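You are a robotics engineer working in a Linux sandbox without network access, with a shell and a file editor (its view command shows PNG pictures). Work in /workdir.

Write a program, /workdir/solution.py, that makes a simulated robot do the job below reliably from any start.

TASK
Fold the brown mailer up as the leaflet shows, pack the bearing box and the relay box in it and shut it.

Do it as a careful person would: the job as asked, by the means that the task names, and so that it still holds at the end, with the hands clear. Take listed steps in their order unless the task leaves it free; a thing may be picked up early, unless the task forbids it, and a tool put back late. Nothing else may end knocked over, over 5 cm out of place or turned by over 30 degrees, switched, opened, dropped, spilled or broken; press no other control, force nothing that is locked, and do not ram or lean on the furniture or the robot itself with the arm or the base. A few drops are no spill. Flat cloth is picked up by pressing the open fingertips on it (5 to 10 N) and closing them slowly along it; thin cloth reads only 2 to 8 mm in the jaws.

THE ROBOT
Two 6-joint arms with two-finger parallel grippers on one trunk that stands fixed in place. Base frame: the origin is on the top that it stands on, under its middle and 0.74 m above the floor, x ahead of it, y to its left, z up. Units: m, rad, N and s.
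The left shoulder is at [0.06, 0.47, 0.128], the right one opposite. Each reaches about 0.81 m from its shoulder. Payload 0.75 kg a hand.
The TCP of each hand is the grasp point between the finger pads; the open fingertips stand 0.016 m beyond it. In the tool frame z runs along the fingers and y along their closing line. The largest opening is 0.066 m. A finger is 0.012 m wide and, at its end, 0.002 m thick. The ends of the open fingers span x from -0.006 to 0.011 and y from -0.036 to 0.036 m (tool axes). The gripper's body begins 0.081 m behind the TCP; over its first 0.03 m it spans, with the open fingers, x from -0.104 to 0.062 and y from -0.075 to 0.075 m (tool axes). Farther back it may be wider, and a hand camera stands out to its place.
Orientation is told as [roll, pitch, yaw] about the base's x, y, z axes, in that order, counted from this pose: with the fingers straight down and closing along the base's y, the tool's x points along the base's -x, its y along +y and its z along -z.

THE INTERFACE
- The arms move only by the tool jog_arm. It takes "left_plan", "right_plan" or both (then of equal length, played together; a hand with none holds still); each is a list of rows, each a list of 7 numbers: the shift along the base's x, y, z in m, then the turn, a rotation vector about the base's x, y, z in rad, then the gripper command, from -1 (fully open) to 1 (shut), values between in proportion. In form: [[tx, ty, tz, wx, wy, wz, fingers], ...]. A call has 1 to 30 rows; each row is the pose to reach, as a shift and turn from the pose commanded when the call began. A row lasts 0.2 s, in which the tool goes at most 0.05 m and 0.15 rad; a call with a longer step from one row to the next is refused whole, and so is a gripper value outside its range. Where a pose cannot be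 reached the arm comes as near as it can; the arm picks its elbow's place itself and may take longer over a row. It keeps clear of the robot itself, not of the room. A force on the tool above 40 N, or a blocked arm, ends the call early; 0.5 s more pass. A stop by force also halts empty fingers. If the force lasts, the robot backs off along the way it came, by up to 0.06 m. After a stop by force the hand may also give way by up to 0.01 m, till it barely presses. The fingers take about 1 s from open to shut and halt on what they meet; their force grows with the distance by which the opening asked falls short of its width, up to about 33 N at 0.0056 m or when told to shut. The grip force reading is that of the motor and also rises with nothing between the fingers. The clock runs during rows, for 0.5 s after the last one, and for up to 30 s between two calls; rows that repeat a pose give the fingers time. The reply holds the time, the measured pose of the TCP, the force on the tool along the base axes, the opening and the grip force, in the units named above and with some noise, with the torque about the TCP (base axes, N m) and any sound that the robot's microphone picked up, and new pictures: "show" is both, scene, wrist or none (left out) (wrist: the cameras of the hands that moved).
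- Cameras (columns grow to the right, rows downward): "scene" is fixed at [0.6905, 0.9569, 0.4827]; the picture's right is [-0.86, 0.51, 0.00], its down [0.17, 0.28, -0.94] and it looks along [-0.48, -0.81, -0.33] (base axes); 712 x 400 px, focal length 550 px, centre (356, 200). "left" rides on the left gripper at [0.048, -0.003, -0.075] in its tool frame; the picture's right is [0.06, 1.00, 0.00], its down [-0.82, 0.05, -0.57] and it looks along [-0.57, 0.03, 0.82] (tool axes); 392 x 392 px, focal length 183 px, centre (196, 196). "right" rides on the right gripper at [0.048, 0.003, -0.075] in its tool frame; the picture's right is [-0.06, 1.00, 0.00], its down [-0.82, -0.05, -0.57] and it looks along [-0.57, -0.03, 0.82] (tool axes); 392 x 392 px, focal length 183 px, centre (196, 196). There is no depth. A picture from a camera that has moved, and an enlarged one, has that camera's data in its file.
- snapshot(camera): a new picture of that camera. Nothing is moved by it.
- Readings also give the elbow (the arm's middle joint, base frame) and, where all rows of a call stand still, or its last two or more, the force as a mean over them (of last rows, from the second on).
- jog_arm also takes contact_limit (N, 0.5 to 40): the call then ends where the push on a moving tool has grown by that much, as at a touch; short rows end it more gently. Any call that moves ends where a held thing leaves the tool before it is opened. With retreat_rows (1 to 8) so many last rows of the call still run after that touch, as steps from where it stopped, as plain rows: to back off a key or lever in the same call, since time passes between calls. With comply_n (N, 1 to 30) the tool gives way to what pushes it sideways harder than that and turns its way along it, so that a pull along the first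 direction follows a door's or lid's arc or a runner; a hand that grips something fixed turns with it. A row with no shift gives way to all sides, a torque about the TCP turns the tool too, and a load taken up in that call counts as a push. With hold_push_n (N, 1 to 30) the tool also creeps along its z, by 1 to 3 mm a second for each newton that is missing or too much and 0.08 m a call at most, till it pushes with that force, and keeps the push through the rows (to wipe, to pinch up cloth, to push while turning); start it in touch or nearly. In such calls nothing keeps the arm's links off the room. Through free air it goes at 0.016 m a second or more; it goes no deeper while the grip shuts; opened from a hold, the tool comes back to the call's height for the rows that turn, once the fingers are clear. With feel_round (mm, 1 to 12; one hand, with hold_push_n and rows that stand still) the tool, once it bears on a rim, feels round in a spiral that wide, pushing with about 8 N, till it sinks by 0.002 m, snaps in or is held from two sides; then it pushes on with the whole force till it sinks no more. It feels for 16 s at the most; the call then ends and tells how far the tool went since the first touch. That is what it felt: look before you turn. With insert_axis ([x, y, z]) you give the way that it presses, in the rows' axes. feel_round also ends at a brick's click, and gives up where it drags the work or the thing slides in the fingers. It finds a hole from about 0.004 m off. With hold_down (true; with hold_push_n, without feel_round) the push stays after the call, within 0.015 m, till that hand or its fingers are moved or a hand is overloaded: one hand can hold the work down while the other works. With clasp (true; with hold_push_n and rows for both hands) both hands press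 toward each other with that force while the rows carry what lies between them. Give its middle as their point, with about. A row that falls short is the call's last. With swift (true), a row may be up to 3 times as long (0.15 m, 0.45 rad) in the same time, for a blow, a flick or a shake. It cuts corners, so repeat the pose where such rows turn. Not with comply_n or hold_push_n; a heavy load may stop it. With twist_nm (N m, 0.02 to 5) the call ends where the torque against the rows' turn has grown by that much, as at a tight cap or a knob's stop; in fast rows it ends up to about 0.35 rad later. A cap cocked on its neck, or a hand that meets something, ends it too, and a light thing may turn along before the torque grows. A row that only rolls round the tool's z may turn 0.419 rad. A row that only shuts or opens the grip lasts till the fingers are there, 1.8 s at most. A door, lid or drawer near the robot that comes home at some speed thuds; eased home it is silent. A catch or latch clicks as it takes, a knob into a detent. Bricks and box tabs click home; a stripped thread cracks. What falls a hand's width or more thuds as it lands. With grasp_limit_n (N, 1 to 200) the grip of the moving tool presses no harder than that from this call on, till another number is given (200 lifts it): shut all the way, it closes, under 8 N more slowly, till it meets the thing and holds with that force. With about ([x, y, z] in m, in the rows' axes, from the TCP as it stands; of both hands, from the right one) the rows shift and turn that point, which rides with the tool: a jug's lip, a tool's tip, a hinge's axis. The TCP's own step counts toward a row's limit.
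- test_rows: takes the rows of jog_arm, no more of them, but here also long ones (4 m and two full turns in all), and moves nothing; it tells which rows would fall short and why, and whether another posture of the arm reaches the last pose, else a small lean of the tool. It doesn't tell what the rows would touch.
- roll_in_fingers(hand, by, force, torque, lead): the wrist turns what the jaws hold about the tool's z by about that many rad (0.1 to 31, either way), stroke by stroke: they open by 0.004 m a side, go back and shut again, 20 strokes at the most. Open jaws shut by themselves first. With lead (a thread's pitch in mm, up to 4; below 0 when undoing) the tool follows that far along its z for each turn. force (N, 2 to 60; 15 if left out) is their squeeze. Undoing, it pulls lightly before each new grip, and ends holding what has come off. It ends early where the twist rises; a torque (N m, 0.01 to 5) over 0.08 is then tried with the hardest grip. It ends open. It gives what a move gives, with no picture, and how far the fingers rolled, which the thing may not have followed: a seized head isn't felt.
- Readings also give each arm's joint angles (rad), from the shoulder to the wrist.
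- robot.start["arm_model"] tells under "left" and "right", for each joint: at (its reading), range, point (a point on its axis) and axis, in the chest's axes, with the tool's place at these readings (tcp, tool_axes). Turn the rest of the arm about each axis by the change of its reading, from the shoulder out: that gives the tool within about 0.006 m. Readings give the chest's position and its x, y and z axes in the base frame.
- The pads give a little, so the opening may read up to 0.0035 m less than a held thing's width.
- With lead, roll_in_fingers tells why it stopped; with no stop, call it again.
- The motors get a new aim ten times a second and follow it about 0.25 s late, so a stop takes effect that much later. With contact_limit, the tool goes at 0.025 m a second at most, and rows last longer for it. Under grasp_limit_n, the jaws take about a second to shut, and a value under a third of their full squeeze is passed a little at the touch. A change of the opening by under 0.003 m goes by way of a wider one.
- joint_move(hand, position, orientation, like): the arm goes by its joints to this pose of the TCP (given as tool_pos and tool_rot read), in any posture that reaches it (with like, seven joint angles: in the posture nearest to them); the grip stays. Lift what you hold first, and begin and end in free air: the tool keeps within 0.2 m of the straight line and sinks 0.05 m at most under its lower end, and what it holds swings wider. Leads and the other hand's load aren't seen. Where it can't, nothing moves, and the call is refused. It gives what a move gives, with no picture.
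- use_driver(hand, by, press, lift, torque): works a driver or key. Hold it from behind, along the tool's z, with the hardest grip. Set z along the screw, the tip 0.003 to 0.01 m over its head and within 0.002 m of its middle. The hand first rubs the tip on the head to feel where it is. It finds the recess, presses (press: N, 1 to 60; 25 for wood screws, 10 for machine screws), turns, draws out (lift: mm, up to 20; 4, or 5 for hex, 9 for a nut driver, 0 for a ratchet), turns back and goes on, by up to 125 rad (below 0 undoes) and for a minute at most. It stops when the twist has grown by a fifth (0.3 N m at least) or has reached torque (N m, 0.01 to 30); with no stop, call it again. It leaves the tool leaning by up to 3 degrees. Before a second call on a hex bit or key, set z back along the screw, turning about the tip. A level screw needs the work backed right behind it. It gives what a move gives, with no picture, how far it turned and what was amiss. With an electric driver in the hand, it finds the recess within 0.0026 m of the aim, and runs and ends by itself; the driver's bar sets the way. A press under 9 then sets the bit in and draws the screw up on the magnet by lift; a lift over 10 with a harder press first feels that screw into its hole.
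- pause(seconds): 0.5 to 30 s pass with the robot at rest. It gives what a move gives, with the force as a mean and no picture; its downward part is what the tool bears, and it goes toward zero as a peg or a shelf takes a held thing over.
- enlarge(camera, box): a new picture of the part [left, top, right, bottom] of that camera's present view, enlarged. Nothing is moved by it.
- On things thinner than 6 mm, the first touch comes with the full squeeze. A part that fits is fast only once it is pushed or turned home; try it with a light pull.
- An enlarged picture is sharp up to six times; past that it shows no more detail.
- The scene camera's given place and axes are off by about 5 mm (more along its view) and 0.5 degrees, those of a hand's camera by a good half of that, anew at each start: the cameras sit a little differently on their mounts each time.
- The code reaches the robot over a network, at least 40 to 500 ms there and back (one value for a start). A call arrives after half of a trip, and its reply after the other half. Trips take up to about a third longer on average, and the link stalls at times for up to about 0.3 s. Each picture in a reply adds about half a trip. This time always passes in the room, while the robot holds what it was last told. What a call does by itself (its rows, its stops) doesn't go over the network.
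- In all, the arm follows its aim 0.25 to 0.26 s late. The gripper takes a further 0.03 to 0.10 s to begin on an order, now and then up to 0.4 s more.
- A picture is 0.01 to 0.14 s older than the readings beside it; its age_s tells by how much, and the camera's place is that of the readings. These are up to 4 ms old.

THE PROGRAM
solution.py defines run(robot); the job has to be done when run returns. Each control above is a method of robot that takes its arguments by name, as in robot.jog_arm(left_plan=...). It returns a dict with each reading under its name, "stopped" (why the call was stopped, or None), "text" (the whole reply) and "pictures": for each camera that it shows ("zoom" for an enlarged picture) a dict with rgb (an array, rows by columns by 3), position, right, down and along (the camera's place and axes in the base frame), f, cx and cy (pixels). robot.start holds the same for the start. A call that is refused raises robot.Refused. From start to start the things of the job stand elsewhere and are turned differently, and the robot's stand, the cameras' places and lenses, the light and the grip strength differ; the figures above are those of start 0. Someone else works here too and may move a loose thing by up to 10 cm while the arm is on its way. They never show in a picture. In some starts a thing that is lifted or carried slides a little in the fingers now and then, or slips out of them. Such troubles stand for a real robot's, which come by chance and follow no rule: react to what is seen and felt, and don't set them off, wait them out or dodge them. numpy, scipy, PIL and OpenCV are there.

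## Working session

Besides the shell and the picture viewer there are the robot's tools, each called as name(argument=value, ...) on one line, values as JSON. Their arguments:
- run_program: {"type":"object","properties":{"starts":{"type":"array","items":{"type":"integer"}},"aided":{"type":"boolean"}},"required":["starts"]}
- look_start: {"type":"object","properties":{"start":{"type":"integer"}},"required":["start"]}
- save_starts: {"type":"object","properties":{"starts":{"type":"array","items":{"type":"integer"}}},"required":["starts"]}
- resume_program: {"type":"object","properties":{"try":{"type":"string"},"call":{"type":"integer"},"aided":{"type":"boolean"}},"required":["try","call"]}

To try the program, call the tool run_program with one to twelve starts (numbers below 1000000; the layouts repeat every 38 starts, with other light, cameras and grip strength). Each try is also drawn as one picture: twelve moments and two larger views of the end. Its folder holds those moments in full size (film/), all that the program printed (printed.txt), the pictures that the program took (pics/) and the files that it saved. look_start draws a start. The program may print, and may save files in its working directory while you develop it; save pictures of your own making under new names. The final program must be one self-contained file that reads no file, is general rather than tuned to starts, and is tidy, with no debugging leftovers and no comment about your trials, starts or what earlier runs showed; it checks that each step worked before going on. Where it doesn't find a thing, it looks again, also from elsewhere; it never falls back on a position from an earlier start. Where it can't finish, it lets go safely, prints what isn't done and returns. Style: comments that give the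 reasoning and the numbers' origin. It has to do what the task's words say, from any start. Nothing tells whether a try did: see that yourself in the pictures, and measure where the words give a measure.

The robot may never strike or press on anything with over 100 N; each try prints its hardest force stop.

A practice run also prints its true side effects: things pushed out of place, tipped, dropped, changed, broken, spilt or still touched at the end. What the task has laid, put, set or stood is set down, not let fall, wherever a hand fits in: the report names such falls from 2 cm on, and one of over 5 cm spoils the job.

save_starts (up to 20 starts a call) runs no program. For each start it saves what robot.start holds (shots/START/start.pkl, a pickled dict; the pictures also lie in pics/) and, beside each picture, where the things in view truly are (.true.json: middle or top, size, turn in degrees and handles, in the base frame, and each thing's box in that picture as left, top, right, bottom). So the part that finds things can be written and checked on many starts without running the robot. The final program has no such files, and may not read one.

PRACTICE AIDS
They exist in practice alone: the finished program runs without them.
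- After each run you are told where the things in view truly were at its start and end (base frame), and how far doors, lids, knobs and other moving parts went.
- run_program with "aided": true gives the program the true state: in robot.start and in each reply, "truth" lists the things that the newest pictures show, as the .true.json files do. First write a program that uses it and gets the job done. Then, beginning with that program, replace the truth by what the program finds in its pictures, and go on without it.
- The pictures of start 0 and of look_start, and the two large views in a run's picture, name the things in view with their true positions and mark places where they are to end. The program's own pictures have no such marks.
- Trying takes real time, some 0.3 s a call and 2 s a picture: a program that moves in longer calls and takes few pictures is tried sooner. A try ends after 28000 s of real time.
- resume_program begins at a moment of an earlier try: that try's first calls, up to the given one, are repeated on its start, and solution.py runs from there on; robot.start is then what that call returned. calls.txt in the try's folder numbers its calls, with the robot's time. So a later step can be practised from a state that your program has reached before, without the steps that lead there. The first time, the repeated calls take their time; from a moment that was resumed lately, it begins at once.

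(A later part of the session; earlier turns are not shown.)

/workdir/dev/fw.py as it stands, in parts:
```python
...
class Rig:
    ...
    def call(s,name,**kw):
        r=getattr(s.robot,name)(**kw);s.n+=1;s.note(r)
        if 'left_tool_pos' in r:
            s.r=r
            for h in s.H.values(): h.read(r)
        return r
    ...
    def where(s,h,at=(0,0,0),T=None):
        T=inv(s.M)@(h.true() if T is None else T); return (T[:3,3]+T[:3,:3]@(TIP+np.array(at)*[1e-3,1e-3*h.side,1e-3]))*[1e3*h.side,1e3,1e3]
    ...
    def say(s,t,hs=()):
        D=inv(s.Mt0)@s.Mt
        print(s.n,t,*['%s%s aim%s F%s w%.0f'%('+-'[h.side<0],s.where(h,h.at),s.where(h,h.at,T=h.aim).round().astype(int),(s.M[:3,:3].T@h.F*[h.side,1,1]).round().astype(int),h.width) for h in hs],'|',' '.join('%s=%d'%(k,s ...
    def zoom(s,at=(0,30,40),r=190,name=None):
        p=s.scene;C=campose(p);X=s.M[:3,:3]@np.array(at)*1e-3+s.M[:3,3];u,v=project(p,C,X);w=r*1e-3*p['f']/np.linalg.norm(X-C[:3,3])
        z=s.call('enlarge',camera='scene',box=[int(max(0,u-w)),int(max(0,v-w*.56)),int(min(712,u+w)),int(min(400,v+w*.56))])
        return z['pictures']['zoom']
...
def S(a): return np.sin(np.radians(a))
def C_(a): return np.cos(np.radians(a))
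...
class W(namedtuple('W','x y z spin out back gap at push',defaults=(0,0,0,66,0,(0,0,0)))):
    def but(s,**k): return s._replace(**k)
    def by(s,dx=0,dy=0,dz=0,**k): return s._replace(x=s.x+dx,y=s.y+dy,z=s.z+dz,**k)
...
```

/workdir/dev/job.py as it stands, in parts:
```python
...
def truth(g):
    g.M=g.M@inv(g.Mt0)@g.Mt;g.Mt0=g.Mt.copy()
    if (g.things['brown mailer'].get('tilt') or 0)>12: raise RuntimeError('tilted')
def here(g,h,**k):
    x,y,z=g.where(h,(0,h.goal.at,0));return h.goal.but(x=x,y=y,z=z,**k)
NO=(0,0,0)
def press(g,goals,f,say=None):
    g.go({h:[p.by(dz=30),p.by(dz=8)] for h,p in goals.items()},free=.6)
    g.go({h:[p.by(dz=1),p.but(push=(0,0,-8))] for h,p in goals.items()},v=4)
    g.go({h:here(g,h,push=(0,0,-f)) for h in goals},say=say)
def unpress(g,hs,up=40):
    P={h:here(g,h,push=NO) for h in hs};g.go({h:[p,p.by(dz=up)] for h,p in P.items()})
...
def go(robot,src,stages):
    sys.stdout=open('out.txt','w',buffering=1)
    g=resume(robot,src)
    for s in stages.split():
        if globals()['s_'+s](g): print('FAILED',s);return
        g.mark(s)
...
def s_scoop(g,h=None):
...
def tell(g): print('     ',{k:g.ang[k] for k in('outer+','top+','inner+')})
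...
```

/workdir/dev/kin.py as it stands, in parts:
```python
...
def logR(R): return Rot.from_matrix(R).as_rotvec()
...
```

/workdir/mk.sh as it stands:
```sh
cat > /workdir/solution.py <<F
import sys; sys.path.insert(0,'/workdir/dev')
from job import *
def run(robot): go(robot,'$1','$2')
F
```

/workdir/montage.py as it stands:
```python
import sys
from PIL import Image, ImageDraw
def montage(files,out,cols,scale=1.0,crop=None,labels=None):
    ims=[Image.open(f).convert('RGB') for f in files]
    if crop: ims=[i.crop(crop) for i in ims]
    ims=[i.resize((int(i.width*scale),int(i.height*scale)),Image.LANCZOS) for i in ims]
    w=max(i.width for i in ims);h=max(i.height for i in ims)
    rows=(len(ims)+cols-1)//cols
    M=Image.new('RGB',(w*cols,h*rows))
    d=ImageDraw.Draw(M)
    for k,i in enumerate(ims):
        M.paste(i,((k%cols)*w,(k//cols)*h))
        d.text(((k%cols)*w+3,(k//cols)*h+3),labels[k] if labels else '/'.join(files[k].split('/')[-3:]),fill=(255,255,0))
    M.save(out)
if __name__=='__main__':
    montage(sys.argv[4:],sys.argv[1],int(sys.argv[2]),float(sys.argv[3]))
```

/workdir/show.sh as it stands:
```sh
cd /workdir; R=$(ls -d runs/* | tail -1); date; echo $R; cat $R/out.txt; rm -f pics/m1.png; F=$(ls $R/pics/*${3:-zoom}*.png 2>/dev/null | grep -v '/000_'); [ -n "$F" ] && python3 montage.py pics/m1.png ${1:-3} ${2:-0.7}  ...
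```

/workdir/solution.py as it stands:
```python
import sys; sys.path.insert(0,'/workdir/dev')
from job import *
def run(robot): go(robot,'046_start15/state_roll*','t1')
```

View /workdir/pics/m1.png

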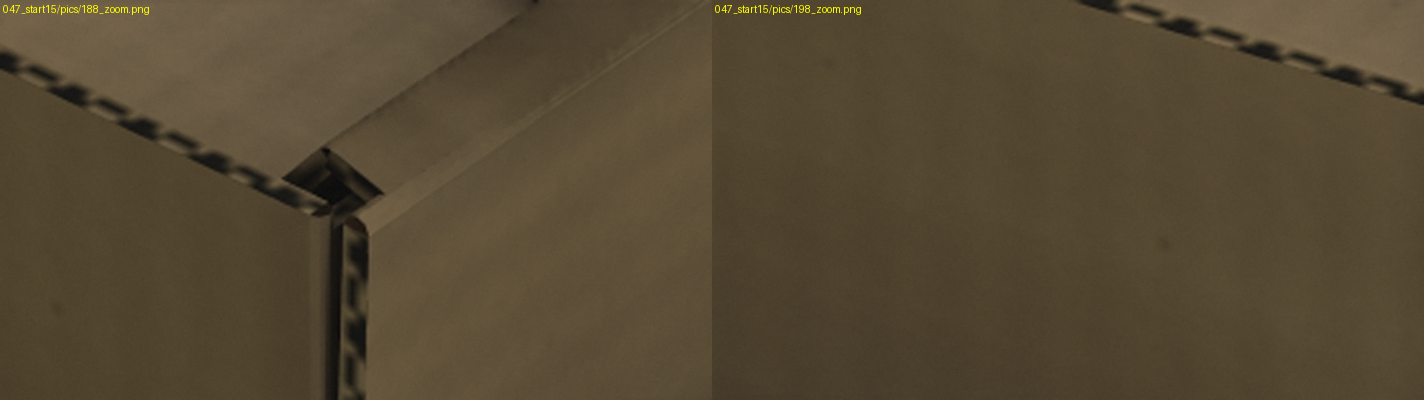

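```bash
cd /workdir && cat >> dev/job.py <<'E'
def s_roll(g,h=None):
    h=h or g.P;truth(g);bk=-15
    def at(x,z,tilt,gap=None,push=NO):
        gap=(97-x)/C_(tilt) if gap is None else gap
        return W(x,6,z,90,tilt,bk,gap,-gap/2,push)
    g.go({h:[at(185,130,25,32),at(180,78,25,32)]},free=.6)
    g.go({h:[at(150,74,25,32),at(95,74,25,32)]},v=10,say='in')
    g.go({h:[at(x,z,t,32,(-1,0,-4)) for x,z,t in((87,73,20),(82,69,15),(78,62,10),(75,54,5))]},v=3,hold=2,say='over')
    for x,z in((74,44),(73,32),(72,20)): g.go({h:at(x,z,0,32,(0,0,-4))},v=4,hold=1,say='down')
    for x in(72,76,79,82,84): g.go({h:at(x,18,0)},v=4,hold=2,say='close')
    g.go({h:W(90,6,18,90,0,bk,0)},hold=4,say='squeeze');tell(g)
    g.go({h:W(90,6,10,90,0,bk,0,0,(0,0,-15))},v=2,hold=4,say='slide',grasp_limit_n=8);tell(g)
    g.go({h:here(g,h,push=NO)},grasp_limit_n=200)
    g.go({h:[W(88,6,20,90,0,bk,30),W(85,3,80,90,0,bk,30),W(130,0,110,90,10,bk,0)]},say='off');tell(g);g.zoom((88,-50,55),30)
E
sh mk.sh '044_start15/state_scoop*' 'roll'
```

```text
(no output)
```

resume_program(try="044_start15", call=135, aided=true)

```text
start 15: the program ran to its end; ended at 330 s after 17 calls; force stops 0; side effects: spares mailer left back ear is still touched; picture: runs/048_start15/film.png
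truly, at the start (base frame, m): brown mailer middle [0.168, -0.023, 0.002], turned 90.0 degrees; bearing box middle [0.031, -0.185, 0.008], turned 96.0 degrees; brown mailer inside top [0.164, -0.023, 0.003], turned 90.0 degrees; relay box middle [0.049, 0.185, 0.009], turned -166.0 degrees; brown mailer right front ear middle [0.25, 0.09, 0.002], turned to -0.0 degrees (shut 90.0, open 0.0); brown mailer front wall middle [0.251, -0.023, 0.002], turned to 0.0 degrees (shut 90.0, open 0.0); brown mailer left front ear middle [0.249, -0.137, 0.002], turned to -0.0 degrees (shut 90.0, open 0.0); brown mailer right outer wall middle [0.168, 0.1, 0.002], turned to -0.0 degrees (shut 90.0, open 0.0); brown mailer right wall top middle [0.168, 0.133, 0.002], turned to 0.0 degrees (shut 90.0, open 0.0); brown mailer left inner wall middle [0.167, -0.211, 0.002], turned to 0.0 degrees (shut 90.0, open 0.0); brown mailer right inner wall middle [0.168, 0.165, 0.002], turned to 0.0 degrees (shut 90.0, open 0.0); brown mailer left wall top middle [0.167, -0.179, 0.002], turned to 0.0 degrees (shut 90.0, open 0.0); brown mailer left outer wall middle [0.167, -0.146, 0.002], turned to -0.0 degrees (shut 90.0, open 0.0); brown mailer right back ear middle [0.086, 0.091, 0.002], turned to 0.0 degrees (shut 90.0, open 0.0); brown mailer back wall middle [0.084, -0.023, 0.002], turned to -0.0 degrees (shut 90.0, open 0.0); brown mailer left back ear middle [0.085, -0.137, 0.002], turned to 0.0 degrees (shut 90.0, open 0.0)
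truly, at the end (base frame, m): brown mailer middle [0.224, 0.012, 0.003], turned 98.0 degrees; brown mailer inside top [0.22, 0.011, 0.005], turned 98.0 degrees; relay box middle [0.049, 0.185, 0.009], turned -166.0 degrees; brown mailer left back ear middle [0.207, -0.083, 0.029], turned to 87.8 degrees (shut 90.0, open 0.0); brown mailer left front ear middle [0.268, -0.074, 0.03], turned to 89.3 degrees (shut 90.0, open 0.0); brown mailer left outer wall middle [0.241, -0.11, 0.002], turned to 1.1 degrees (shut 90.0, open 0.0); brown mailer right inner wall middle [0.21, 0.113, 0.07], turned to 68.0 degrees (shut 90.0, open 0.0); brown mailer right wall top middle [0.206, 0.14, 0.055], turned to 36.6 degrees (shut 90.0, open 0.0); brown mailer left wall top middle [0.246, -0.143, 0.002], turned to 1.0 degrees (shut 90.0, open 0.0); brown mailer right lid wing middle [0.145, 0.103, 0.115], turned to -1.4 degrees (shut 90.0, open 0.0); brown mailer left lid wing middle [0.174, -0.102, 0.112], turned to 0.6 degrees (shut 90.0, open 0.0); brown mailer right outer wall middle [0.209, 0.122, 0.028], turned to 51.8 degrees (shut 90.0, open 0.0); brown mailer back wall middle [0.171, 0.004, 0.033], turned to 90.5 degrees (shut 90.0, open 0.0); brown mailer right front ear middle [0.242, 0.105, 0.033], turned to 89.5 degrees (shut 90.0, open 0.0); brown mailer left inner wall middle [0.25, -0.173, 0.01], turned to 14.8 degrees (shut 90.0, open 0.0); brown mailer right back ear middle [0.182, 0.096, 0.033], turned to 89.3 degrees (shut 90.0, open 0.0)
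truly, parts that move: brown mailer right front ear turns from 90 (shut) to 0 (open) degrees: -0 at the start, -0 to 94.9 on the way, 89.5 at the end; brown mailer front wall turns from 90 (shut) to 0 (open) degrees: 0 at the start, 0 to 89.1 on the way, 88.8 at the end; brown mailer left front ear turns from 90 (shut) to 0 (open) degrees: -0 at the start, -0 to 89.3 on the way, 89.3 at the end; brown mailer right outer wall turns from 90 (shut) to 0 (open) degrees: -0 at the start, -0 to 90.5 on the way, 51.8 at the end; brown mailer right wall top turns from 90 (shut) to 0 (open) degrees: 0 at the start, 0 to 66.5 on the way, 36.6 at the end; brown mailer left inner wall turns from 90 (shut) to 0 (open) degrees: 0 at the start, 0 to 14.8 on the way, 14.8 at the end; brown mailer right inner wall turns from 90 (shut) to 0 (open) degrees: 0 at the start, 0 to 117.2 on the way, 68 at the end; brown mailer left wall top turns from 90 (shut) to 0 (open) degrees: 0 at the start, 0 to 1 on the way, 1 at the end
```

```bash
cd /workdir && sh show.sh 2 1
```

```text
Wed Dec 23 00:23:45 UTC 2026
runs/048_start15
137 in +[95.   4.6 74.4] aim[95  6 74] F[12  6  2] w32 | back=92 bear+=93 bear-=88 fear+=90 fear-=89 inner+=20 inner-=14 outer+=90 top+=4 wing+=-2 | M [0 0] 0 t0
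138 over +[72.2  3.1 57.9] aim[75  6 54] F[9 3 6] w32 | fear+=94 inner+=54 top+=65 | M [0 0] 0 t0
139 down +[71.6  6.2 45.3] aim[74  6 44] F[9 5 3] w33 | fear+=92 inner+=77 | M [0 0] 0 t0
140 down +[71.6  6.3 32.5] aim[73  6 32] F[-4 -2  7] w33 | front=89 inner+=88 | M [0 0] 0 t0
141 down +[71.   6.3 20.5] aim[72  6 20] F[-3 -2  6] w32 | inner+=94 | M [0 0] 0 t0
142 close +[72.9  1.8 20.1] aim[72  6 18] F[9 3 2] w18 | bear-=91 inner+=105 top+=62 | M [-1 -2] -1 t0
  !! 143 ['stopped in row 3 (left hand): the held thing left the tool; the commanded pose is now the measured one']
143 close +[74.8  3.5 18.9] aim[75  4 19] F[-11  -5  -2] w24 | bear+=90 fear+=89 inner+=103 outer+=89 | M [-1 -2] -1 t0
144 close +[77.8  6.6 17.2] aim[79  6 18] F[-12  -6  -1] w18 | bear-=89 inner+=107 | M [ 0 -1] 0 t0
145 close +[81.7  6.5 17. ] aim[82  6 18] F[-14  -6  -3] w16 | inner+=111 | M [-1 -1] 0 t0
146 close +[83.8  6.9 17.4] aim[84  6 18] F[-14  -5  -3] w13 | inner+=114 | M [ 0 -1] 0 t0
147 squeeze +[91.2  6.4 17.3] aim[90  6 18] F[1 0 0] w8 | inner+=117 | M [ 0 -1] 0 t0
      {'outer+': 90.3, 'top+': 62.5, 'inner+': 117.2}
148 slide +[91.   6.   6.2] aim[90  6 10] F[-2 -1 15] w9 | back=91 | M [ 0 -2] 0 t0
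      {'outer+': 90.3, 'top+': 64.0, 'inner+': 115.8}
150 off +[129.5   0.2 109.3] aim[130   0 110] F[-11  -5   1] w0 | bear-=87 inner+=68 outer+=51 top+=36 | M [2 1] 1 t1
      {'outer+': 51.8, 'top+': 36.6, 'inner+': 68.0}
MARK roll 152 330.3
```

```bash
cd /workdir && cat >> dev/job.py <<'E'
def s_top(g,h=None):
    h=h or g.P;truth(g)
    def at(x,z,tilt,push=NO): return W(x,6,z,30,tilt,-12,0,0,push)
    g.go({h:[at(185,130,25),at(180,78,25)]},free=.6)
    g.go({h:[at(150,74,25),at(99,74,25)]},v=10,say='in')
    g.go({h:[at(90,72,15),at(87,68,5,(-1,0,-4))]},v=3,hold=2,say='over')
    for f in(12,18,24): g.go({h:at(86,63,5,(-2,0,-f))},v=3,hold=5,say='press %d'%f)
    g.call('pause',seconds=10);g.say('held',[h])
    g.go({h:[at(87,68,5),at(92,76,15),at(120,90,25),at(150,130,25)]},v=10,say='off')
def s_roll(g,h=None):
    h=h or g.P;truth(g);bk=-15
    def at(x,z,tilt,gap=None,push=NO):
        gap=(97-x)/C_(tilt) if gap is None else gap
        return W(x,6,z,90,tilt,bk,gap,-gap/2,push)
    g.go({h:[at(185,130,25,32),at(180,78,25,32)]},free=.6)
    g.go({h:[at(150,74,25,32),at(95,72,25,32)]},v=10,say='in')
    g.go({h:[at(x,z,t,32,(-1,0,-4)) for x,z,t in((87,71,20),(82,68,15),(78,62,10),(75,54,5))]},v=3,hold=2,say='over')
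    for x,z in((72,20),): g.go({h:at(x,z,0,32,(0,0,-2))},v=6,hold=1,say='down')
    for x in(76,80,84): g.go({h:at(x,18,0)},v=4,hold=2,say='close')
    g.go({h:W(90,6,18,90,0,bk,0)},hold=4,say='squeeze');tell(g)
    g.go({h:W(90,6,10,90,0,bk,0,0,(0,0,-15))},v=2,hold=4,say='slide',grasp_limit_n=8);tell(g)
    g.go({h:here(g,h,push=NO)},grasp_limit_n=200)
    g.go({h:[W(88,6,20,90,0,bk,30),W(85,3,80,90,0,bk,30),W(130,0,110,90,10,bk,0)]},say='off');tell(g)
E
sh mk.sh '044_start15/state_scoop*' 'top roll'
```

```text
(no output)
```

resume_program(try="044_start15", call=135, aided=true)

```text
start 15: the program ran to its end; ended at 355 s after 21 calls; force stops 0; side effects: spares mailer left back ear is still touched; picture: runs/049_start15/film.png
truly, at the start (base frame, m): brown mailer middle [0.168, -0.023, 0.002], turned 90.0 degrees; bearing box middle [0.031, -0.185, 0.008], turned 96.0 degrees; brown mailer inside top [0.164, -0.023, 0.003], turned 90.0 degrees; relay box middle [0.049, 0.185, 0.009], turned -166.0 degrees; brown mailer right front ear middle [0.25, 0.09, 0.002], turned to -0.0 degrees (shut 90.0, open 0.0); brown mailer front wall middle [0.251, -0.023, 0.002], turned to 0.0 degrees (shut 90.0, open 0.0); brown mailer left front ear middle [0.249, -0.137, 0.002], turned to -0.0 degrees (shut 90.0, open 0.0); brown mailer right outer wall middle [0.168, 0.1, 0.002], turned to -0.0 degrees (shut 90.0, open 0.0); brown mailer right wall top middle [0.168, 0.133, 0.002], turned to 0.0 degrees (shut 90.0, open 0.0); brown mailer left inner wall middle [0.167, -0.211, 0.002], turned to 0.0 degrees (shut 90.0, open 0.0); brown mailer right inner wall middle [0.168, 0.165, 0.002], turned to 0.0 degrees (shut 90.0, open 0.0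); brown mailer left wall top middle [0.167, -0.179, 0.002], turned to 0.0 degrees (shut 90.0, open 0.0); brown mailer left outer wall middle [0.167, -0.146, 0.002], turned to -0.0 degrees (shut 90.0, open 0.0); brown mailer right back ear middle [0.086, 0.091, 0.002], turned to 0.0 degrees (shut 90.0, open 0.0); brown mailer back wall middle [0.084, -0.023, 0.002], turned to -0.0 degrees (shut 90.0, open 0.0); brown mailer left back ear middle [0.085, -0.137, 0.002], turned to 0.0 degrees (shut 90.0, open 0.0)
truly, at the end (base frame, m): brown mailer middle [0.228, 0.01, 0.002], turned 96.0 degrees; brown mailer inside top [0.224, 0.01, 0.003], turned 96.0 degrees; relay box middle [0.049, 0.185, 0.009], turned -166.0 degrees; brown mailer left back ear middle [0.208, -0.083, 0.029], turned to 90.1 degrees (shut 90.0, open 0.0); brown mailer left front ear middle [0.268, -0.077, 0.03], turned to 89.3 degrees (shut 90.0, open 0.0); brown mailer left outer wall middle [0.24, -0.112, 0.002], turned to 0.7 degrees (shut 90.0, open 0.0); brown mailer right wall top middle [0.218, 0.102, 0.063], turned to 57.6 degrees (shut 90.0, open 0.0); brown mailer right lid wing middle [0.153, 0.106, 0.113], turned to -1.4 degrees (shut 90.0, open 0.0); brown mailer left wall top middle [0.244, -0.145, 0.002], turned to 0.9 degrees (shut 90.0, open 0.0); brown mailer left lid wing middle [0.175, -0.1, 0.112], turned to 0.6 degrees (shut 90.0, open 0.0); brown mailer back wall middle [0.175, 0.004, 0.031], turned to 91.7 degrees (shut 90.0, open 0.0); brown mailer right outer wall middle [0.218, 0.104, 0.032], turned to 87.4 degrees (shut 90.0, open 0.0); brown mailer right inner wall middle [0.22, 0.08, 0.044], turned to 81.2 degrees (shut 90.0, open 0.0); brown mailer left inner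 wall middle [0.247, -0.176, 0.01], turned to 14.8 degrees (shut 90.0, open 0.0); brown mailer right front ear middle [0.249, 0.103, 0.031], turned to 89.6 degrees (shut 90.0, open 0.0); brown mailer right back ear middle [0.189, 0.096, 0.029], turned to 89.6 degrees (shut 90.0, open 0.0)
truly, parts that move: brown mailer right front ear turns from 90 (shut) to 0 (open) degrees: -0 at the start, -0 to 92.7 on the way, 89.6 at the end; brown mailer front wall turns from 90 (shut) to 0 (open) degrees: 0 at the start, 0 to 89.1 on the way, 89 at the end; brown mailer left front ear turns from 90 (shut) to 0 (open) degrees: -0 at the start, -0 to 89.3 on the way, 89.3 at the end; brown mailer right outer wall turns from 90 (shut) to 0 (open) degrees: -0 at the start, -0 to 90.5 on the way, 87.4 at the end; brown mailer right wall top turns from 90 (shut) to 0 (open) degrees: 0 at the start, 0 to 75.8 on the way, 57.6 at the end; brown mailer left inner wall turns from 90 (shut) to 0 (open) degrees: 0 at the start, 0 to 14.8 on the way, 14.8 at the end; brown mailer right inner wall turns from 90 (shut) to 0 (open) degrees: 0 at the start, 0 to 111.4 on the way, 81.2 at the end; brown mailer left wall top turns from 90 (shut) to 0 (open) degrees: 0 at the start, 0 to 1 on the way, 0.9 at the end
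```

```bash
cd /workdir && sh show.sh 2 1
```

```text
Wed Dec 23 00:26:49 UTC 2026
runs/049_start15
137 in +[99.7  6.2 74.7] aim[99  6 74] F[10  5  1] w0 | back=92 bear+=93 bear-=88 fear+=89 fear-=89 inner+=21 inner-=14 outer+=88 top+=2 | M [0 0] 0 t0
138 over +[87.5  5.2 70.4] aim[87  6 68] F[14  4  6] w0 | fear+=92 inner+=38 outer+=90 top+=37 wing+=-4 | M [0 0] 0 t0
139 press 12 +[84.9  5.1 66.1] aim[86  6 63] F[ 2 -2 22] w0 | inner+=27 top+=65 wing+=-1 | M [0 0] 0 t0
140 press 18 +[85.   5.1 65.9] aim[86  6 63] F[ 4 -1 26] w0 | top+=67 | M [0 0] 0 t0
141 press 24 +[85.1  5.  65.6] aim[86  6 63] F[ 6  0 30] w0 | inner+=25 top+=69 | M [0 0] 0 t0
142 held +[85.8  5.1 65.1] aim[86  6 63] F[ 6  0 32] w0 | inner+=23 outer+=88 top+=75 | M [0 0] 0 t0
143 off +[151.9   6.8 129.2] aim[150   6 130] F[-7 -5 -1] w0 | front=89 lid=-14 top+=68 | M [0 0] 0 t0
MARK top 144 331.6
146 in +[95.   7.1 72.3] aim[95  6 72] F[9 3 0] w32 | inner+=21 outer+=86 top+=52 | M [ 0 -1] 0 t0
147 over +[72.4  4.7 58. ] aim[75  6 54] F[9 3 6] w33 | inner+=49 outer+=90 top+=69 | M [ 0 -1] 0 t0
148 down +[71.3  6.  21.5] aim[72  6 20] F[11  5  0] w33 | inner+=90 | M [ 0 -1] 0 t0
149 close +[75.7  5.9 21. ] aim[76  6 18] F[9 4 2] w21 | inner+=94 | M [ 0 -1] 0 t0
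150 close +[79.9  3.2 19.4] aim[80  6 18] F[-12  -6  -1] w17 | bear+=91 bear-=90 fear+=90 inner+=102 | M [-1 -3] -1 t0
151 close +[83.1  3.4 18.5] aim[84  6 18] F[-12  -6  -3] w13 | inner+=106 | M [ 0 -3] -1 t0
152 squeeze +[91.   3.6 18.8] aim[90  6 18] F[6 2 0] w8 | bear+=89 inner+=110 | M [ 0 -3] -1 t0
      {'outer+': 90.0, 'top+': 69.3, 'inner+': 110.8}
153 slide +[91.4  4.1  6.2] aim[90  6 10] F[-2 -1 14] w9 |  | M [ 0 -2] -1 t0
      {'outer+': 90.0, 'top+': 68.7, 'inner+': 111.3}
155 off +[128.6  -1.2 109.8] aim[130   0 110] F[-10  -6   0] w0 | inner+=83 outer+=87 top+=58 | M [ 0 -3] -1 t0
      {'outer+': 87.7, 'top+': 58.6, 'inner+': 83.5}
MARK roll 156 355.2
```

```bash
cd /workdir && cat >> dev/job.py <<'E'
def s_ease(g):
    h=g.N;truth(g);p=here(g,h,push=(0,0,-4))
    for d in(0,1,2,2.5,3,3.5,4,4.5,5):
        g.go({h:p.by(dz=d)},hold=1,say='ease %s'%d);print(g.ang['back'])
        if g.where(h)[2]>p.z+1.2: break
def s_roll(g,h=None):
    h=h or g.P;truth(g);bk=-15
    def at(x,z,tilt,gap=None,push=NO):
        gap=(97-x)/C_(tilt) if gap is None else gap
        return W(x,16,z,90,tilt,bk,gap,-gap/2,push)
    g.go({h:[at(185,130,25,32),at(180,78,25,32)]},free=.6)
    g.go({h:[at(150,74,25,32),at(95,72,25,32)]},v=10,say='in')
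    g.go({h:[at(x,z,t,32,(-1,0,-4)) for x,z,t in((87,72,20),(83,69,15),(81,64,10))]},v=3,hold=2,say='over')
    s_ease(g)
    g.go({h:[at(x,z,t,32,(-1,0,-4)) for x,z,t in((80,60,10),(78,54,5))]},v=3,hold=2,say='over')
    for x,z in((74,35),(72,20),): g.go({h:at(x,z,0,32,(0,0,-2))},v=6,hold=1,say='down')
    for x in(76,80,84): g.go({h:at(x,18,0)},v=4,hold=2,say='close')
    g.go({h:W(90,16,18,90,0,bk,0)},hold=4,say='squeeze');tell(g)
    g.go({h:W(90,16,10,90,0,bk,0,0,(0,0,-15))},v=2,hold=4,say='slide',grasp_limit_n=8);tell(g)
    g.go({h:here(g,h,push=NO)},grasp_limit_n=200)
    g.go({h:[W(88,16,20,90,0,bk,30),W(85,3,80,90,0,bk,30),W(130,0,110,90,10,bk,0)]},say='off');tell(g)
E
sh mk.sh '044_start15/state_scoop*' 'roll'
```

```text
(no output)
```

resume_program(try="044_start15", call=135, aided=true)

```text
start 15: the program ran to its end; ended at 336 s after 22 calls; force stops 0; side effects: spares mailer left back ear is still touched; picture: runs/050_start15/film.png
truly, at the start (base frame, m): brown mailer middle [0.168, -0.023, 0.002], turned 90.0 degrees; bearing box middle [0.031, -0.185, 0.008], turned 96.0 degrees; brown mailer inside top [0.164, -0.023, 0.003], turned 90.0 degrees; relay box middle [0.049, 0.185, 0.009], turned -166.0 degrees; brown mailer right front ear middle [0.25, 0.09, 0.002], turned to -0.0 degrees (shut 90.0, open 0.0); brown mailer front wall middle [0.251, -0.023, 0.002], turned to 0.0 degrees (shut 90.0, open 0.0); brown mailer left front ear middle [0.249, -0.137, 0.002], turned to -0.0 degrees (shut 90.0, open 0.0); brown mailer right outer wall middle [0.168, 0.1, 0.002], turned to -0.0 degrees (shut 90.0, open 0.0); brown mailer right wall top middle [0.168, 0.133, 0.002], turned to 0.0 degrees (shut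 90.0, open 0.0); brown mailer left inner wall middle [0.167, -0.211, 0.002], turned to 0.0 degrees (shut 90.0, open 0.0); brown mailer right inner wall middle [0.168, 0.165, 0.002], turned to 0.0 degrees (shut 90.0, open 0.0); brown mailer left wall top middle [0.167, -0.179, 0.002], turned to 0.0 degrees (shut 90.0, open 0.0); brown mailer left outer wall middle [0.167, -0.146, 0.002], turned to -0.0 degrees (shut 90.0, open 0.0); brown mailer right back ear middle [0.086, 0.091, 0.002], turned to 0.0 degrees (shut 90.0, open 0.0); brown mailer back wall middle [0.084, -0.023, 0.002], turned to -0.0 degrees (shut 90.0, open 0.0); brown mailer left back ear middle [0.085, -0.137, 0.002], turned to 0.0 degrees (shut 90.0, open 0.0)
truly, at the end (base frame, m): brown mailer middle [0.229, 0.011, 0.003], turned 97.0 degrees; brown mailer inside top [0.225, 0.01, 0.005], turned 97.0 degrees; relay box middle [0.049, 0.185, 0.009], turned -166.0 degrees; brown mailer left back ear middle [0.21, -0.082, 0.033], turned to 90.7 degrees (shut 90.0, open 0.0); brown mailer left front ear middle [0.271, -0.075, 0.031], turned to 89.3 degrees (shut 90.0, open 0.0); brown mailer left outer wall middle [0.244, -0.112, 0.003], turned to 0.4 degrees (shut 90.0, open 0.0); brown mailer right wall top middle [0.22, 0.1, 0.063], turned to 81.8 degrees (shut 90.0, open 0.0); brown mailer right lid wing middle [0.15, 0.105, 0.115], turned to -1.5 degrees (shut 90.0, open 0.0); brown mailer left wall top middle [0.248, -0.144, 0.004], turned to 1.0 degrees (shut 90.0, open 0.0); brown mailer left lid wing middle [0.176, -0.1, 0.115], turned to 0.6 degrees (shut 90.0, open 0.0); brown mailer back wall middle [0.175, 0.004, 0.034], turned to 88.5 degrees (shut 90.0, open 0.0); brown mailer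 right outer wall middle [0.218, 0.103, 0.033], turned to 89.6 degrees (shut 90.0, open 0.0); brown mailer right inner wall middle [0.219, 0.096, 0.034], turned to 97.4 degrees (shut 90.0, open 0.0); brown mailer right front ear middle [0.25, 0.104, 0.031], turned to 89.5 degrees (shut 90.0, open 0.0); brown mailer left inner wall middle [0.252, -0.175, 0.012], turned to 14.8 degrees (shut 90.0, open 0.0); brown mailer right back ear middle [0.188, 0.096, 0.033], turned to 89.5 degrees (shut 90.0, open 0.0)
truly, parts that move: brown mailer right front ear turns from 90 (shut) to 0 (open) degrees: -0 at the start, -0 to 100.1 on the way, 89.5 at the end; brown mailer front wall turns from 90 (shut) to 0 (open) degrees: 0 at the start, 0 to 89.1 on the way, 88.9 at the end; brown mailer left front ear turns from 90 (shut) to 0 (open) degrees: -0 at the start, -0 to 89.3 on the way, 89.3 at the end; brown mailer right outer wall turns from 90 (shut) to 0 (open) degrees: -0 at the start, -0 to 90.8 on the way, 89.6 at the end; brown mailer right wall top turns from 90 (shut) to 0 (open) degrees: 0 at the start, 0 to 97.1 on the way, 81.8 at the end; brown mailer left inner wall turns from 90 (shut) to 0 (open) degrees: 0 at the start, 0 to 14.8 on the way, 14.8 at the end; brown mailer right inner wall turns from 90 (shut) to 0 (open) degrees: 0 at the start, 0 to 110.6 on the way, 97.4 at the end; brown mailer left wall top turns from 90 (shut) to 0 (open) degrees: 0 at the start, 0 to 1 on the way, 1 at the end
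```

```bash
cd /workdir && sh show.sh 2 1
```

```text
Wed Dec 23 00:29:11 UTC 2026
runs/050_start15
  posture left [-0.31, 1.95, 0.84]
137 in +[94.8 14.8 72.4] aim[95 16 72] F[13  6  5] w31 | back=92 bear+=93 bear-=88 fear+=91 fear-=89 inner+=22 inner-=14 outer+=90 top+=6 wing+=-2 | M [0 0] 0 t0
138 over +[83.9 13.9 68.2] aim[81 16 64] F[19  5 12] w30 | bear+=101 fear+=100 inner+=27 top+=55 | M [0 0] 0 t0
139 ease 0 -[89.  26.8 32.7] aim[90 26 33] F[11  8  5] w2 | bear-=91 top+=59 | M [0 0] 0 t0
92.0
140 ease 1 -[89.7 25.8 32.7] aim[90 26 34] F[4 2 4] w2 | top+=62 | M [-1  0] 0 t0
91.9
141 ease 2 -[89.9 25.4 32.8] aim[90 26 35] F[ 5  3 -1] w2 | bear+=99 | M [-1 -1] 1 t0
91.9
142 ease 2.5 -[90.1 24.9 33.1] aim[90 26 35] F[ 6  4 -3] w2 | bear+=97 fear+=97 | M [-1 -1] 1 t0
91.8
143 ease 3 -[90.  24.9 33.5] aim[90 26 36] F[ 8  7 -4] w2 |  | M [-1 -1] 1 t0
91.8
144 ease 3.5 -[90.1 24.8 33.7] aim[90 26 36] F[ 8  6 -4] w2 |  | M [-1 -1] 1 t0
91.8
145 ease 4 -[90.1 24.8 33.7] aim[90 26 37] F[ 1  1 -4] w2 |  | M [-1 -1] 1 t0
91.8
146 ease 4.5 -[90.3 24.7 34.2] aim[90 26 37] F[ 8  6 -5] w2 | bear+=95 fear+=95 top+=64 | M [-1 -1] 1 t0
91.8
147 over +[74.7 13.9 57.5] aim[78 16 54] F[8 3 5] w32 | bear+=94 fear+=92 inner+=58 top+=68 | M [-1 -1] 1 t0
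148 down +[72.3 16.3 37.3] aim[74 16 35] F[10  4  2] w32 | bear+=89 fear+=90 inner+=66 outer+=88 top+=84 | M [ 0 -1] 1 t1
149 down +[70.4 16.2 21.7] aim[72 16 20] F[-3 -2  6] w32 | back=90 inner+=61 top+=97 | M [ 1 -1] 1 t1
150 close +[73.5 15.1 20.8] aim[76 16 18] F[14  5  2] w23 | front=88 inner+=70 top+=92 | M [ 0 -2] 1 t1
151 close +[77.1 14.7 21.4] aim[80 16 18] F[-12  -5   1] w20 | inner+=82 top+=83 | M [ 0 -3] 1 t1
152 close +[81.7 14.3 21.9] aim[84 16 18] F[-10  -4   1] w14 | inner+=99 top+=72 | M [ 0 -3] 1 t1
153 squeeze +[89.5 12.6 21.6] aim[90 16 18] F[ 5  1 -1] w8 | inner+=110 outer+=90 top+=69 | M [-2 -4] 0 t1
      {'outer+': 90.1, 'top+': 69.5, 'inner+': 110.6}
  !! 154 ['heard: click, click']
154 slide +[90.7 13.   6.4] aim[90 16 10] F[-1 -1 13] w9 | inner+=98 top+=82 | M [-1 -4] 0 t1
      {'outer+': 90.0, 'top+': 82.1, 'inner+': 98.4}
156 off +[130.3  -3.2 111. ] aim[130   0 110] F[-11  -6   0] w0 |  | M [ 0 -4] 0 t2
      {'outer+': 89.6, 'top+': 81.8, 'inner+': 97.4}
MARK roll 157 335.7
```

```bash
cd /workdir && cat >> dev/job.py <<'E'
def s_roll(g,h=None):
    h=h or g.P;truth(g);bk=-15;y=10
    def at(x,z,tilt,gap=None,push=NO):
        gap=(97-x)/C_(tilt) if gap is None else gap
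        return W(x,y,z,90,tilt,bk,gap,-gap/2,push)
    g.go({h:[at(180,130,20,32),at(175,78,20,32)]},free=.6)
    g.go({h:[at(150,74,25,32),at(95,72,25,32)]},v=10,say='in')
    g.go({h:[at(x,z,t,32,(-1,0,-4)) for x,z,t in((87,72,20),(83,69,15),(81,64,10))]},v=3,hold=2,say='over')
    g.go({h:[at(x,z,t,32,(-1,0,-4)) for x,z,t in((80,60,10),(78,54,5))]},v=3,hold=2,say='over')
    g.go({h:[at(x,z,0,32,(0,0,-2)) for x,z in((74,35),(72,22))]},v=6,hold=1,say='down')
    g.go({h:[at(76,21,0),at(84,21,0)]},v=3,hold=2,say='close')
    g.go({h:W(90,y,21,90,0,bk,0)},hold=4,say='squeeze')
    g.go({h:W(90,y,12,90,0,bk,0,0,(0,0,-12))},v=2,hold=4,say='slide',grasp_limit_n=8)
    g.go({h:here(g,h,push=NO,gap=26)});g.go({h:h.goal},grasp_limit_n=200)
    g.go({h:[W(88,3,80,90,0,bk,26),W(130,0,110,90,10,bk,0)]},say='off')
def s_sideN(g):
    A,B=g.P,g.N;truth(g)
    g.go({A:W(62,5,100,90,20,-15,0)});press(g,{A:W(62,5,5,90,15,-15,0)},18,'hold')
    p=here(g,B,push=NO)
    g.go({B:[p,p.but(gap=20),p.by(0,-25,55,gap=20),W(170,-10,90,90,0,0,40)]},say='let go')
    s_scoop(g,B);s_roll(g,B);unpress(g,[A],90);g.go({A:W(170,0,110,90,10,-15,0)},say='away');g.zoom((0,20,100),230)
E
sh mk.sh '050_start15/state_roll*' 'sideN'
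```

```text
(no output)
```

resume_program(try="050_start15", call=157, aided=true)

```text
start 15: the program ran to its end; ended at 385 s after 27 calls; force stops 0; side effects: none; picture: runs/051_start15/film.png
truly, at the start (base frame, m): brown mailer middle [0.168, -0.023, 0.002], turned 90.0 degrees; bearing box middle [0.031, -0.185, 0.008], turned 96.0 degrees; brown mailer inside top [0.164, -0.023, 0.003], turned 90.0 degrees; relay box middle [0.049, 0.185, 0.009], turned -166.0 degrees; brown mailer right front ear middle [0.25, 0.09, 0.002], turned to -0.0 degrees (shut 90.0, open 0.0); brown mailer front wall middle [0.251, -0.023, 0.002], turned to 0.0 degrees (shut 90.0, open 0.0); brown mailer left front ear middle [0.249, -0.137, 0.002], turned to -0.0 degrees (shut 90.0, open 0.0); brown mailer right outer wall middle [0.168, 0.1, 0.002], turned to -0.0 degrees (shut 90.0, open 0.0); brown mailer right wall top middle [0.168, 0.133, 0.002], turned to 0.0 degrees (shut 90.0, open 0.0); brown mailer left inner wall middle [0.167, -0.211, 0.002], turned to 0.0 degrees (shut 90.0, open 0.0); brown mailer right inner wall middle [0.168, 0.165, 0.002], turned to 0.0 degrees (shut 90.0, open 0.0); brown mailer left wall top middle [0.167, -0.179, 0.002], turned to 0.0 degrees (shut 90.0, open 0.0); brown mailer left outer wall middle [0.167, -0.146, 0.002], turned to -0.0 degrees (shut 90.0, open 0.0); brown mailer right back ear middle [0.086, 0.091, 0.002], turned to 0.0 degrees (shut 90.0, open 0.0); brown mailer back wall middle [0.084, -0.023, 0.002], turned to -0.0 degrees (shut 90.0, open 0.0); brown mailer left back ear middle [0.085, -0.137, 0.002], turned to 0.0 degrees (shut 90.0, open 0.0)
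truly, at the end (base frame, m): brown mailer middle [0.228, 0.024, 0.002], turned 105.0 degrees; brown mailer inside top [0.224, 0.023, 0.003], turned 105.0 degrees; relay box middle [0.049, 0.185, 0.009], turned -166.0 degrees; brown mailer left wall top middle [0.251, -0.063, 0.061], turned to 81.9 degrees (shut 90.0, open 0.0); brown mailer left lid wing middle [0.179, -0.096, 0.11], turned to 0.5 degrees (shut 90.0, open 0.0); brown mailer right wall top middle [0.204, 0.111, 0.061], turned to 87.4 degrees (shut 90.0, open 0.0); brown mailer left outer wall middle [0.252, -0.066, 0.031], turned to 89.5 degrees (shut 90.0, open 0.0); brown mailer left inner wall middle [0.25, -0.059, 0.033], turned to 97.3 degrees (shut 90.0, open 0.0); brown mailer left back ear middle [0.218, -0.072, 0.032], turned to 89.4 degrees (shut 90.0, open 0.0); brown mailer left front ear middle [0.281, -0.055, 0.03], turned to 89.5 degrees (shut 90.0, open 0.0); brown mailer right lid wing middle [0.125, 0.104, 0.11], turned to -1.4 degrees (shut 90.0, open 0.0); brown mailer right outer wall middle [0.204, 0.114, 0.031], turned to 89.5 degrees (shut 90.0, open 0.0); brown mailer right front ear middle [0.235, 0.119, 0.03], turned to 89.4 degrees (shut 90.0, open 0.0); brown mailer right inner wall middle [0.205, 0.108, 0.032], turned to 91.9 degrees (shut 90.0, open 0.0); brown mailer right back ear middle [0.172, 0.102, 0.032], turned to 89.5 degrees (shut 90.0, open 0.0); brown mailer lid middle [0.152, 0.004, 0.11], turned to -13.1 degrees (shut 90.0, open 0.0)
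truly, parts that move: brown mailer right front ear turns from 90 (shut) to 0 (open) degrees: -0 at the start, -0 to 100.1 on the way, 89.4 at the end; brown mailer front wall turns from 90 (shut) to 0 (open) degrees: 0 at the start, 0 to 89.1 on the way, 88.2 at the end; brown mailer left front ear turns from 90 (shut) to 0 (open) degrees: -0 at the start, -0 to 107.9 on the way, 89.5 at the end; brown mailer right outer wall turns from 90 (shut) to 0 (open) degrees: -0 at the start, -0 to 90.8 on the way, 89.5 at the end; brown mailer right wall top turns from 90 (shut) to 0 (open) degrees: 0 at the start, 0 to 97.1 on the way, 87.4 at the end; brown mailer left inner wall turns from 90 (shut) to 0 (open) degrees: 0 at the start, 0 to 110.7 on the way, 97.3 at the end; brown mailer right inner wall turns from 90 (shut) to 0 (open) degrees: 0 at the start, 0 to 110.6 on the way, 91.9 at the end; brown mailer left wall top turns from 90 (shut) to 0 (open) degrees: 0 at the start, 0 to 89.8 on the way, 81.9 at the end
```

```bash
cd /workdir && sh show.sh 2 1
```

```text
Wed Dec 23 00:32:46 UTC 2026
runs/051_start15
161 hold +[54.4  9.2  6.6] aim[54  9 10] F[ 2  4 18] w0 | back=87 bear-=84 inner+=91 top+=87 | M [8 4] 4 t1
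162 let go -[169.  -11.3  87.1] aim[170 -10  90] F[-10  -9   0] w40 |  | M [9 4] 4 t0
164 beside -[225.2  -4.9   7.8] aim[225  -5   7] F[-1  0  4] w40 | lid=-13 | M [0 0] 0 t0
166 arc -[ 64.6  -6.9 103.1] aim[ 62  -5 101] F[13 11 -2] w40 | back=83 inner-=29 outer-=90 top-=9 | M [0 0] 0 t0
168 off -[170.3  -4.3 119.1] aim[168  -5 121] F[ -8 -10  -1] w40 | bear-=90 inner-=16 outer-=48 top-=1 | M [1 0] 0 t0
171 in -[96.8  7.7 73.2] aim[95 10 72] F[8 8 2] w32 | inner-=18 outer-=88 | M [0 0] 0 t0
172 over -[84.7  6.7 66.1] aim[81 10 64] F[13  7  7] w31 | bear-=97 fear-=107 inner-=22 outer-=91 top-=62 | M [0 0] 0 t0
173 over -[76.4  6.6 58.9] aim[78 10 54] F[9 6 8] w32 | fear-=105 inner-=27 top-=86 | M [0 0] 0 t0
174 down -[69.7 11.7 24.1] aim[72 10 22] F[-3 -2  6] w32 | bear-=89 fear-=90 inner-=68 outer-=88 top-=89 | M [0 0] 0 t0
175 close -[80.7 12.  24.4] aim[84 10 21] F[-9 -5 -1] w15 | inner-=96 top-=74 | M [0 0] 0 t0
176 squeeze -[89.5 11.4 24.5] aim[90 10 21] F[0 0 0] w9 | inner-=110 top-=69 | M [0 0] 0 t0
  !! 177 ['heard: click, click']
177 slide -[89.6 10.4  9.9] aim[90 10 12] F[-2 -1 14] w9 | inner-=98 top-=82 | M [0 0] 0 t0
180 off -[131.   -0.4 108.4] aim[130   0 110] F[-11 -11  -1] w0 |  | M [0 0] 0 t0
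182 away +[174.1  -0.7 103.6] aim[170   0 110] F[-9 -4 -1] w0 |  | M [ 3 -5] 4 t0
MARK sideN 184 384.7
```

View /workdir/pics/m1.png

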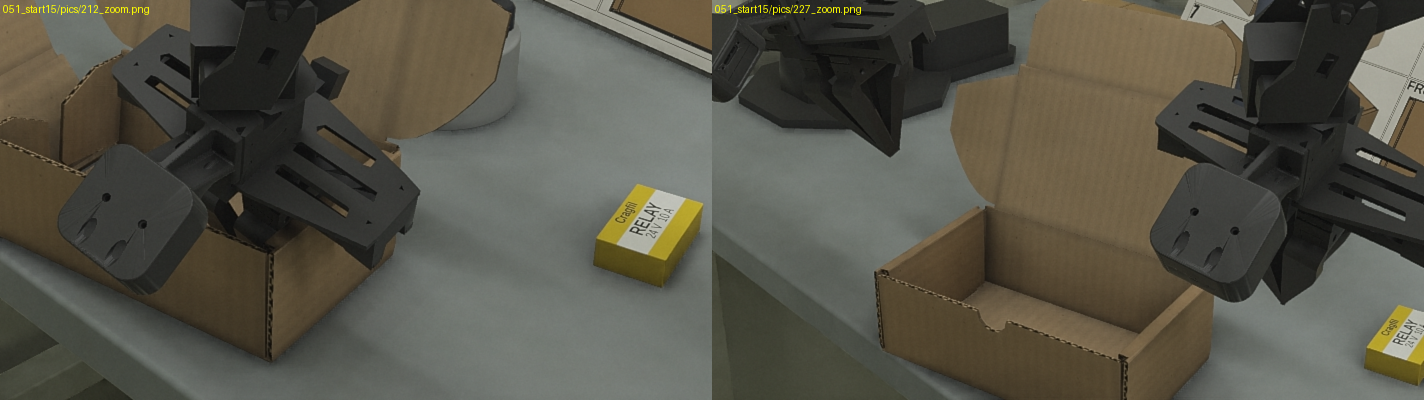

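```bash
cd /workdir && cat >> dev/job.py <<'E'
def s_pack(g):
    for h,name,x,wd in((g.N,'bearing box',30,48),(g.P,'relay box',33,36)):
        truth(g);t=g.things[name];X=(inv(g.M)@[*t['centre'],1])[:3]*1e3
        yaw=(t['yaw']-np.degrees(logR(g.M[:3,:3])[2]))*h.side
        sp=(yaw+45)%90-45 if wd==48 else (yaw+90)%180-90
        p=W(X[0]*h.side,X[1],3,sp,0,0,66);print(name,t,p)
        g.go({h:[p.by(dz=100),p.by(dz=35)]},free=.7);g.go({h:[p,p.but(gap=0)]},v=12,hold=3,say='grip')
        g.go({h:[p.by(dz=90,gap=0),W(170,-10,95,90,0,0,0),W(x,-8,90,90,0,0,0)]},free=.7,say='over')
        g.go({h:[W(x,-5,20,90,0,0,0)]},v=12);g.go({h:[W(x,-5,5,90,0,0,0)]},v=4,say='down')
        h.gap=wd;g.go({h:W(x,-5,6,90,0,0,wd+9)},hold=2);g.go({h:[W(x,-8,90,90,0,0,wd+9),W(170,-10,110,45,10,0,30)]},say='off')
    g.zoom((0,20,100),230)
def on_lid(g,phi,x,t,s,**k):
    b=g.ang['back'];return W(x,54+59*C_(b)-t*C_(phi)-s*S(phi),1.5+59*S(b)+t*S(phi)-s*C_(phi),**k)
def phi_(g): return 180-g.ang['back']-g.ang['lid']
def euler(R):
    b,o,s=Rot.from_matrix(R).as_euler('XYZ',True);return dict(spin=s,out=o,back=-b)
def rot(x=0,y=0,z=0): return rv(np.radians([x,y,z]))
def hold_wall(g,h,y=-20):
    p=W(92,y,63,45,25,0,0);g.go({h:[p.by(50,0,50)]});press(g,{h:p},15,'hold')
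def unhold(g,h):
    p=here(g,h,push=NO);g.go({h:[p,p.by(5,0,15),W(170,-20,110,45,20,0,30)]})
def wing(g,h,o):
    truth(g);hold_wall(g,o);truth(g);phi=phi_(g)
    def at(a,gap,d=0,lean=35):
        s=32+d*S(lean);return on_lid(g,phi,82.3+s*C_(a),70+d*C_(lean),s*S(a),gap=gap,**euler(rot(x=90-phi)@rot(z=-a)@rot(y=lean)))
    g.go({h:[at(0,36,45).by(40,-30,0),at(0,36,45)]},free=.7);g.go({h:[at(0,36),at(0,0)]},hold=2,say='wing grip')
    g.go({h:[at(a,0) for a in range(10,101,10)]},hold=15,say='spun');g.zoom((0,20,100),230)
    g.go({h:[at(a,0) for a in range(90,49,-10)]+[at(50,24),at(50,24,50),W(190,-20,150,0,20,0,30)]},say='wing');unhold(g,o)
def s_wings(g): wing(g,g.P,g.N);wing(g,g.N,g.P)
def s_flap(g):
    h,o=g.P,g.N;truth(g);hold_wall(g,o);truth(g);p0=phi_(g)
    def at(a,gap,r=36):
        phi=p0+a*.15;d=phi-a
        return on_lid(g,phi,35,105+r*C_(a),r*S(a),gap=gap,spin=0,out=25,back=d-90)
    g.go({h:[at(0,36,80).by(120,-30,0),at(0,36,80)]},free=.7);g.go({h:[at(0,36),at(0,0)]},hold=2,say='flap grip')
    g.go({h:[at(a,0) for a in range(10,111,10)]},hold=25,say='turned');g.zoom((0,20,100),230)
    g.go({h:[at(a,0) for a in range(100,59,-10)]+[at(60,24),at(60,24,80),at(60,24,80).by(130,-20,0)]},say='flap');unhold(g,o)
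E
sh mk.sh '051_start15/state_sideN*' 'pack wings flap'
```

```text
(no output)
```

resume_program(try="051_start15", call=184, aided=true)

```text
start 15: the program crashed; ended at 430 s after 17 calls; force stops 0; side effects: spare bearing on the floor; picture: runs/052_start15/film.png
truly, at the start (base frame, m): brown mailer middle [0.168, -0.023, 0.002], turned 90.0 degrees; bearing box middle [0.031, -0.185, 0.008], turned 96.0 degrees; brown mailer inside top [0.164, -0.023, 0.003], turned 90.0 degrees; relay box middle [0.049, 0.185, 0.009], turned -166.0 degrees; brown mailer right front ear middle [0.25, 0.09, 0.002], turned to -0.0 degrees (shut 90.0, open 0.0); brown mailer front wall middle [0.251, -0.023, 0.002], turned to 0.0 degrees (shut 90.0, open 0.0); brown mailer left front ear middle [0.249, -0.137, 0.002], turned to -0.0 degrees (shut 90.0, open 0.0); brown mailer right outer wall middle [0.168, 0.1, 0.002], turned to -0.0 degrees (shut 90.0, open 0.0); brown mailer right wall top middle [0.168, 0.133, 0.002], turned to 0.0 degrees (shut 90.0, open 0.0); brown mailer left inner wall middle [0.167, -0.211, 0.002], turned to 0.0 degrees (shut 90.0, open 0.0); brown mailer right inner wall middle [0.168, 0.165, 0.002], turned to 0.0 degrees (shut 90.0, open 0.0); brown mailer left wall top middle [0.167, -0.179, 0.002], turned to 0.0 degrees (shut 90.0, open 0.0); brown mailer left outer wall middle [0.167, -0.146, 0.002], turned to -0.0 degrees (shut 90.0, open 0.0); brown mailer right back ear middle [0.086, 0.091, 0.002], turned to 0.0 degrees (shut 90.0, open 0.0); brown mailer back wall middle [0.084, -0.023, 0.002], turned to -0.0 degrees (shut 90.0, open 0.0); brown mailer left back ear middle [0.085, -0.137, 0.002], turned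 to 0.0 degrees (shut 90.0, open 0.0)
truly, at the end (base frame, m): brown mailer middle [0.307, -0.221, -0.659], turned 135.0 degrees; relay box middle [0.24, 0.04, 0.009], turned -2.0 degrees
truly, parts that move: brown mailer right front ear turns from 90 (shut) to 0 (open) degrees: -0 at the start, -0 to 89.5 on the way, 89.4 at the end; brown mailer front wall turns from 90 (shut) to 0 (open) degrees: 0 at the start, 0 to 88.7 on the way, 88.2 at the end; brown mailer left front ear turns from 90 (shut) to 0 (open) degrees: -0 at the start, -0 to 107.9 on the way, 89.5 at the end; brown mailer right outer wall turns from 90 (shut) to 0 (open) degrees: -0 at the start, -0 to 89.6 on the way, 89.5 at the end; brown mailer right wall top turns from 90 (shut) to 0 (open) degrees: 0 at the start, 0 to 87.5 on the way, 87.4 at the end; brown mailer left inner wall turns from 90 (shut) to 0 (open) degrees: 0 at the start, 0 to 110.7 on the way, 97.3 at the end; brown mailer right inner wall turns from 90 (shut) to 0 (open) degrees: 0 at the start, 0 to 97.4 on the way, 91.9 at the end; brown mailer left wall top turns from 90 (shut) to 0 (open) degrees: 0 at the start, 0 to 89.8 on the way, 81.9 at the end
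Traceback (most recent call last):
  File "solution.py", line 3, in run
    def run(robot): go(robot,'051_start15/state_sideN*','pack wings flap')
                    ~~^^^^^^^^^^^^^^^^^^^^^^^^^^^^^^^^^^^^^^^^^^^^^^^^^^^^
  File "/workdir/dev/job.py", line 59, in go
    if globals()['s_'+s](g): print('FAILED',s);return
       ~~~~~~~~~~~~~~~~~^^^
  File "/workdir/dev/job.py", line 301, in s_wings
    def s_wings(g): wing(g,g.P,g.N);wing(g,g.N,g.P)
                    ~~~~^^^^^^^^^^^
  File "/workdir/dev/job.py", line 295, in wing
    truth(g);hold_wall(g,o);truth(g);phi=phi_(g)
    ~~~~~^^^
  File "/workdir/dev/job.py", line 5, in truth
    if (g.things['brown mailer'].get('tilt') or 0)>12: raise RuntimeError('tilted')
                                                       ^^^^^^^^^^^^^^^^^^^^^^^^^^^^
RuntimeError: tilted
```

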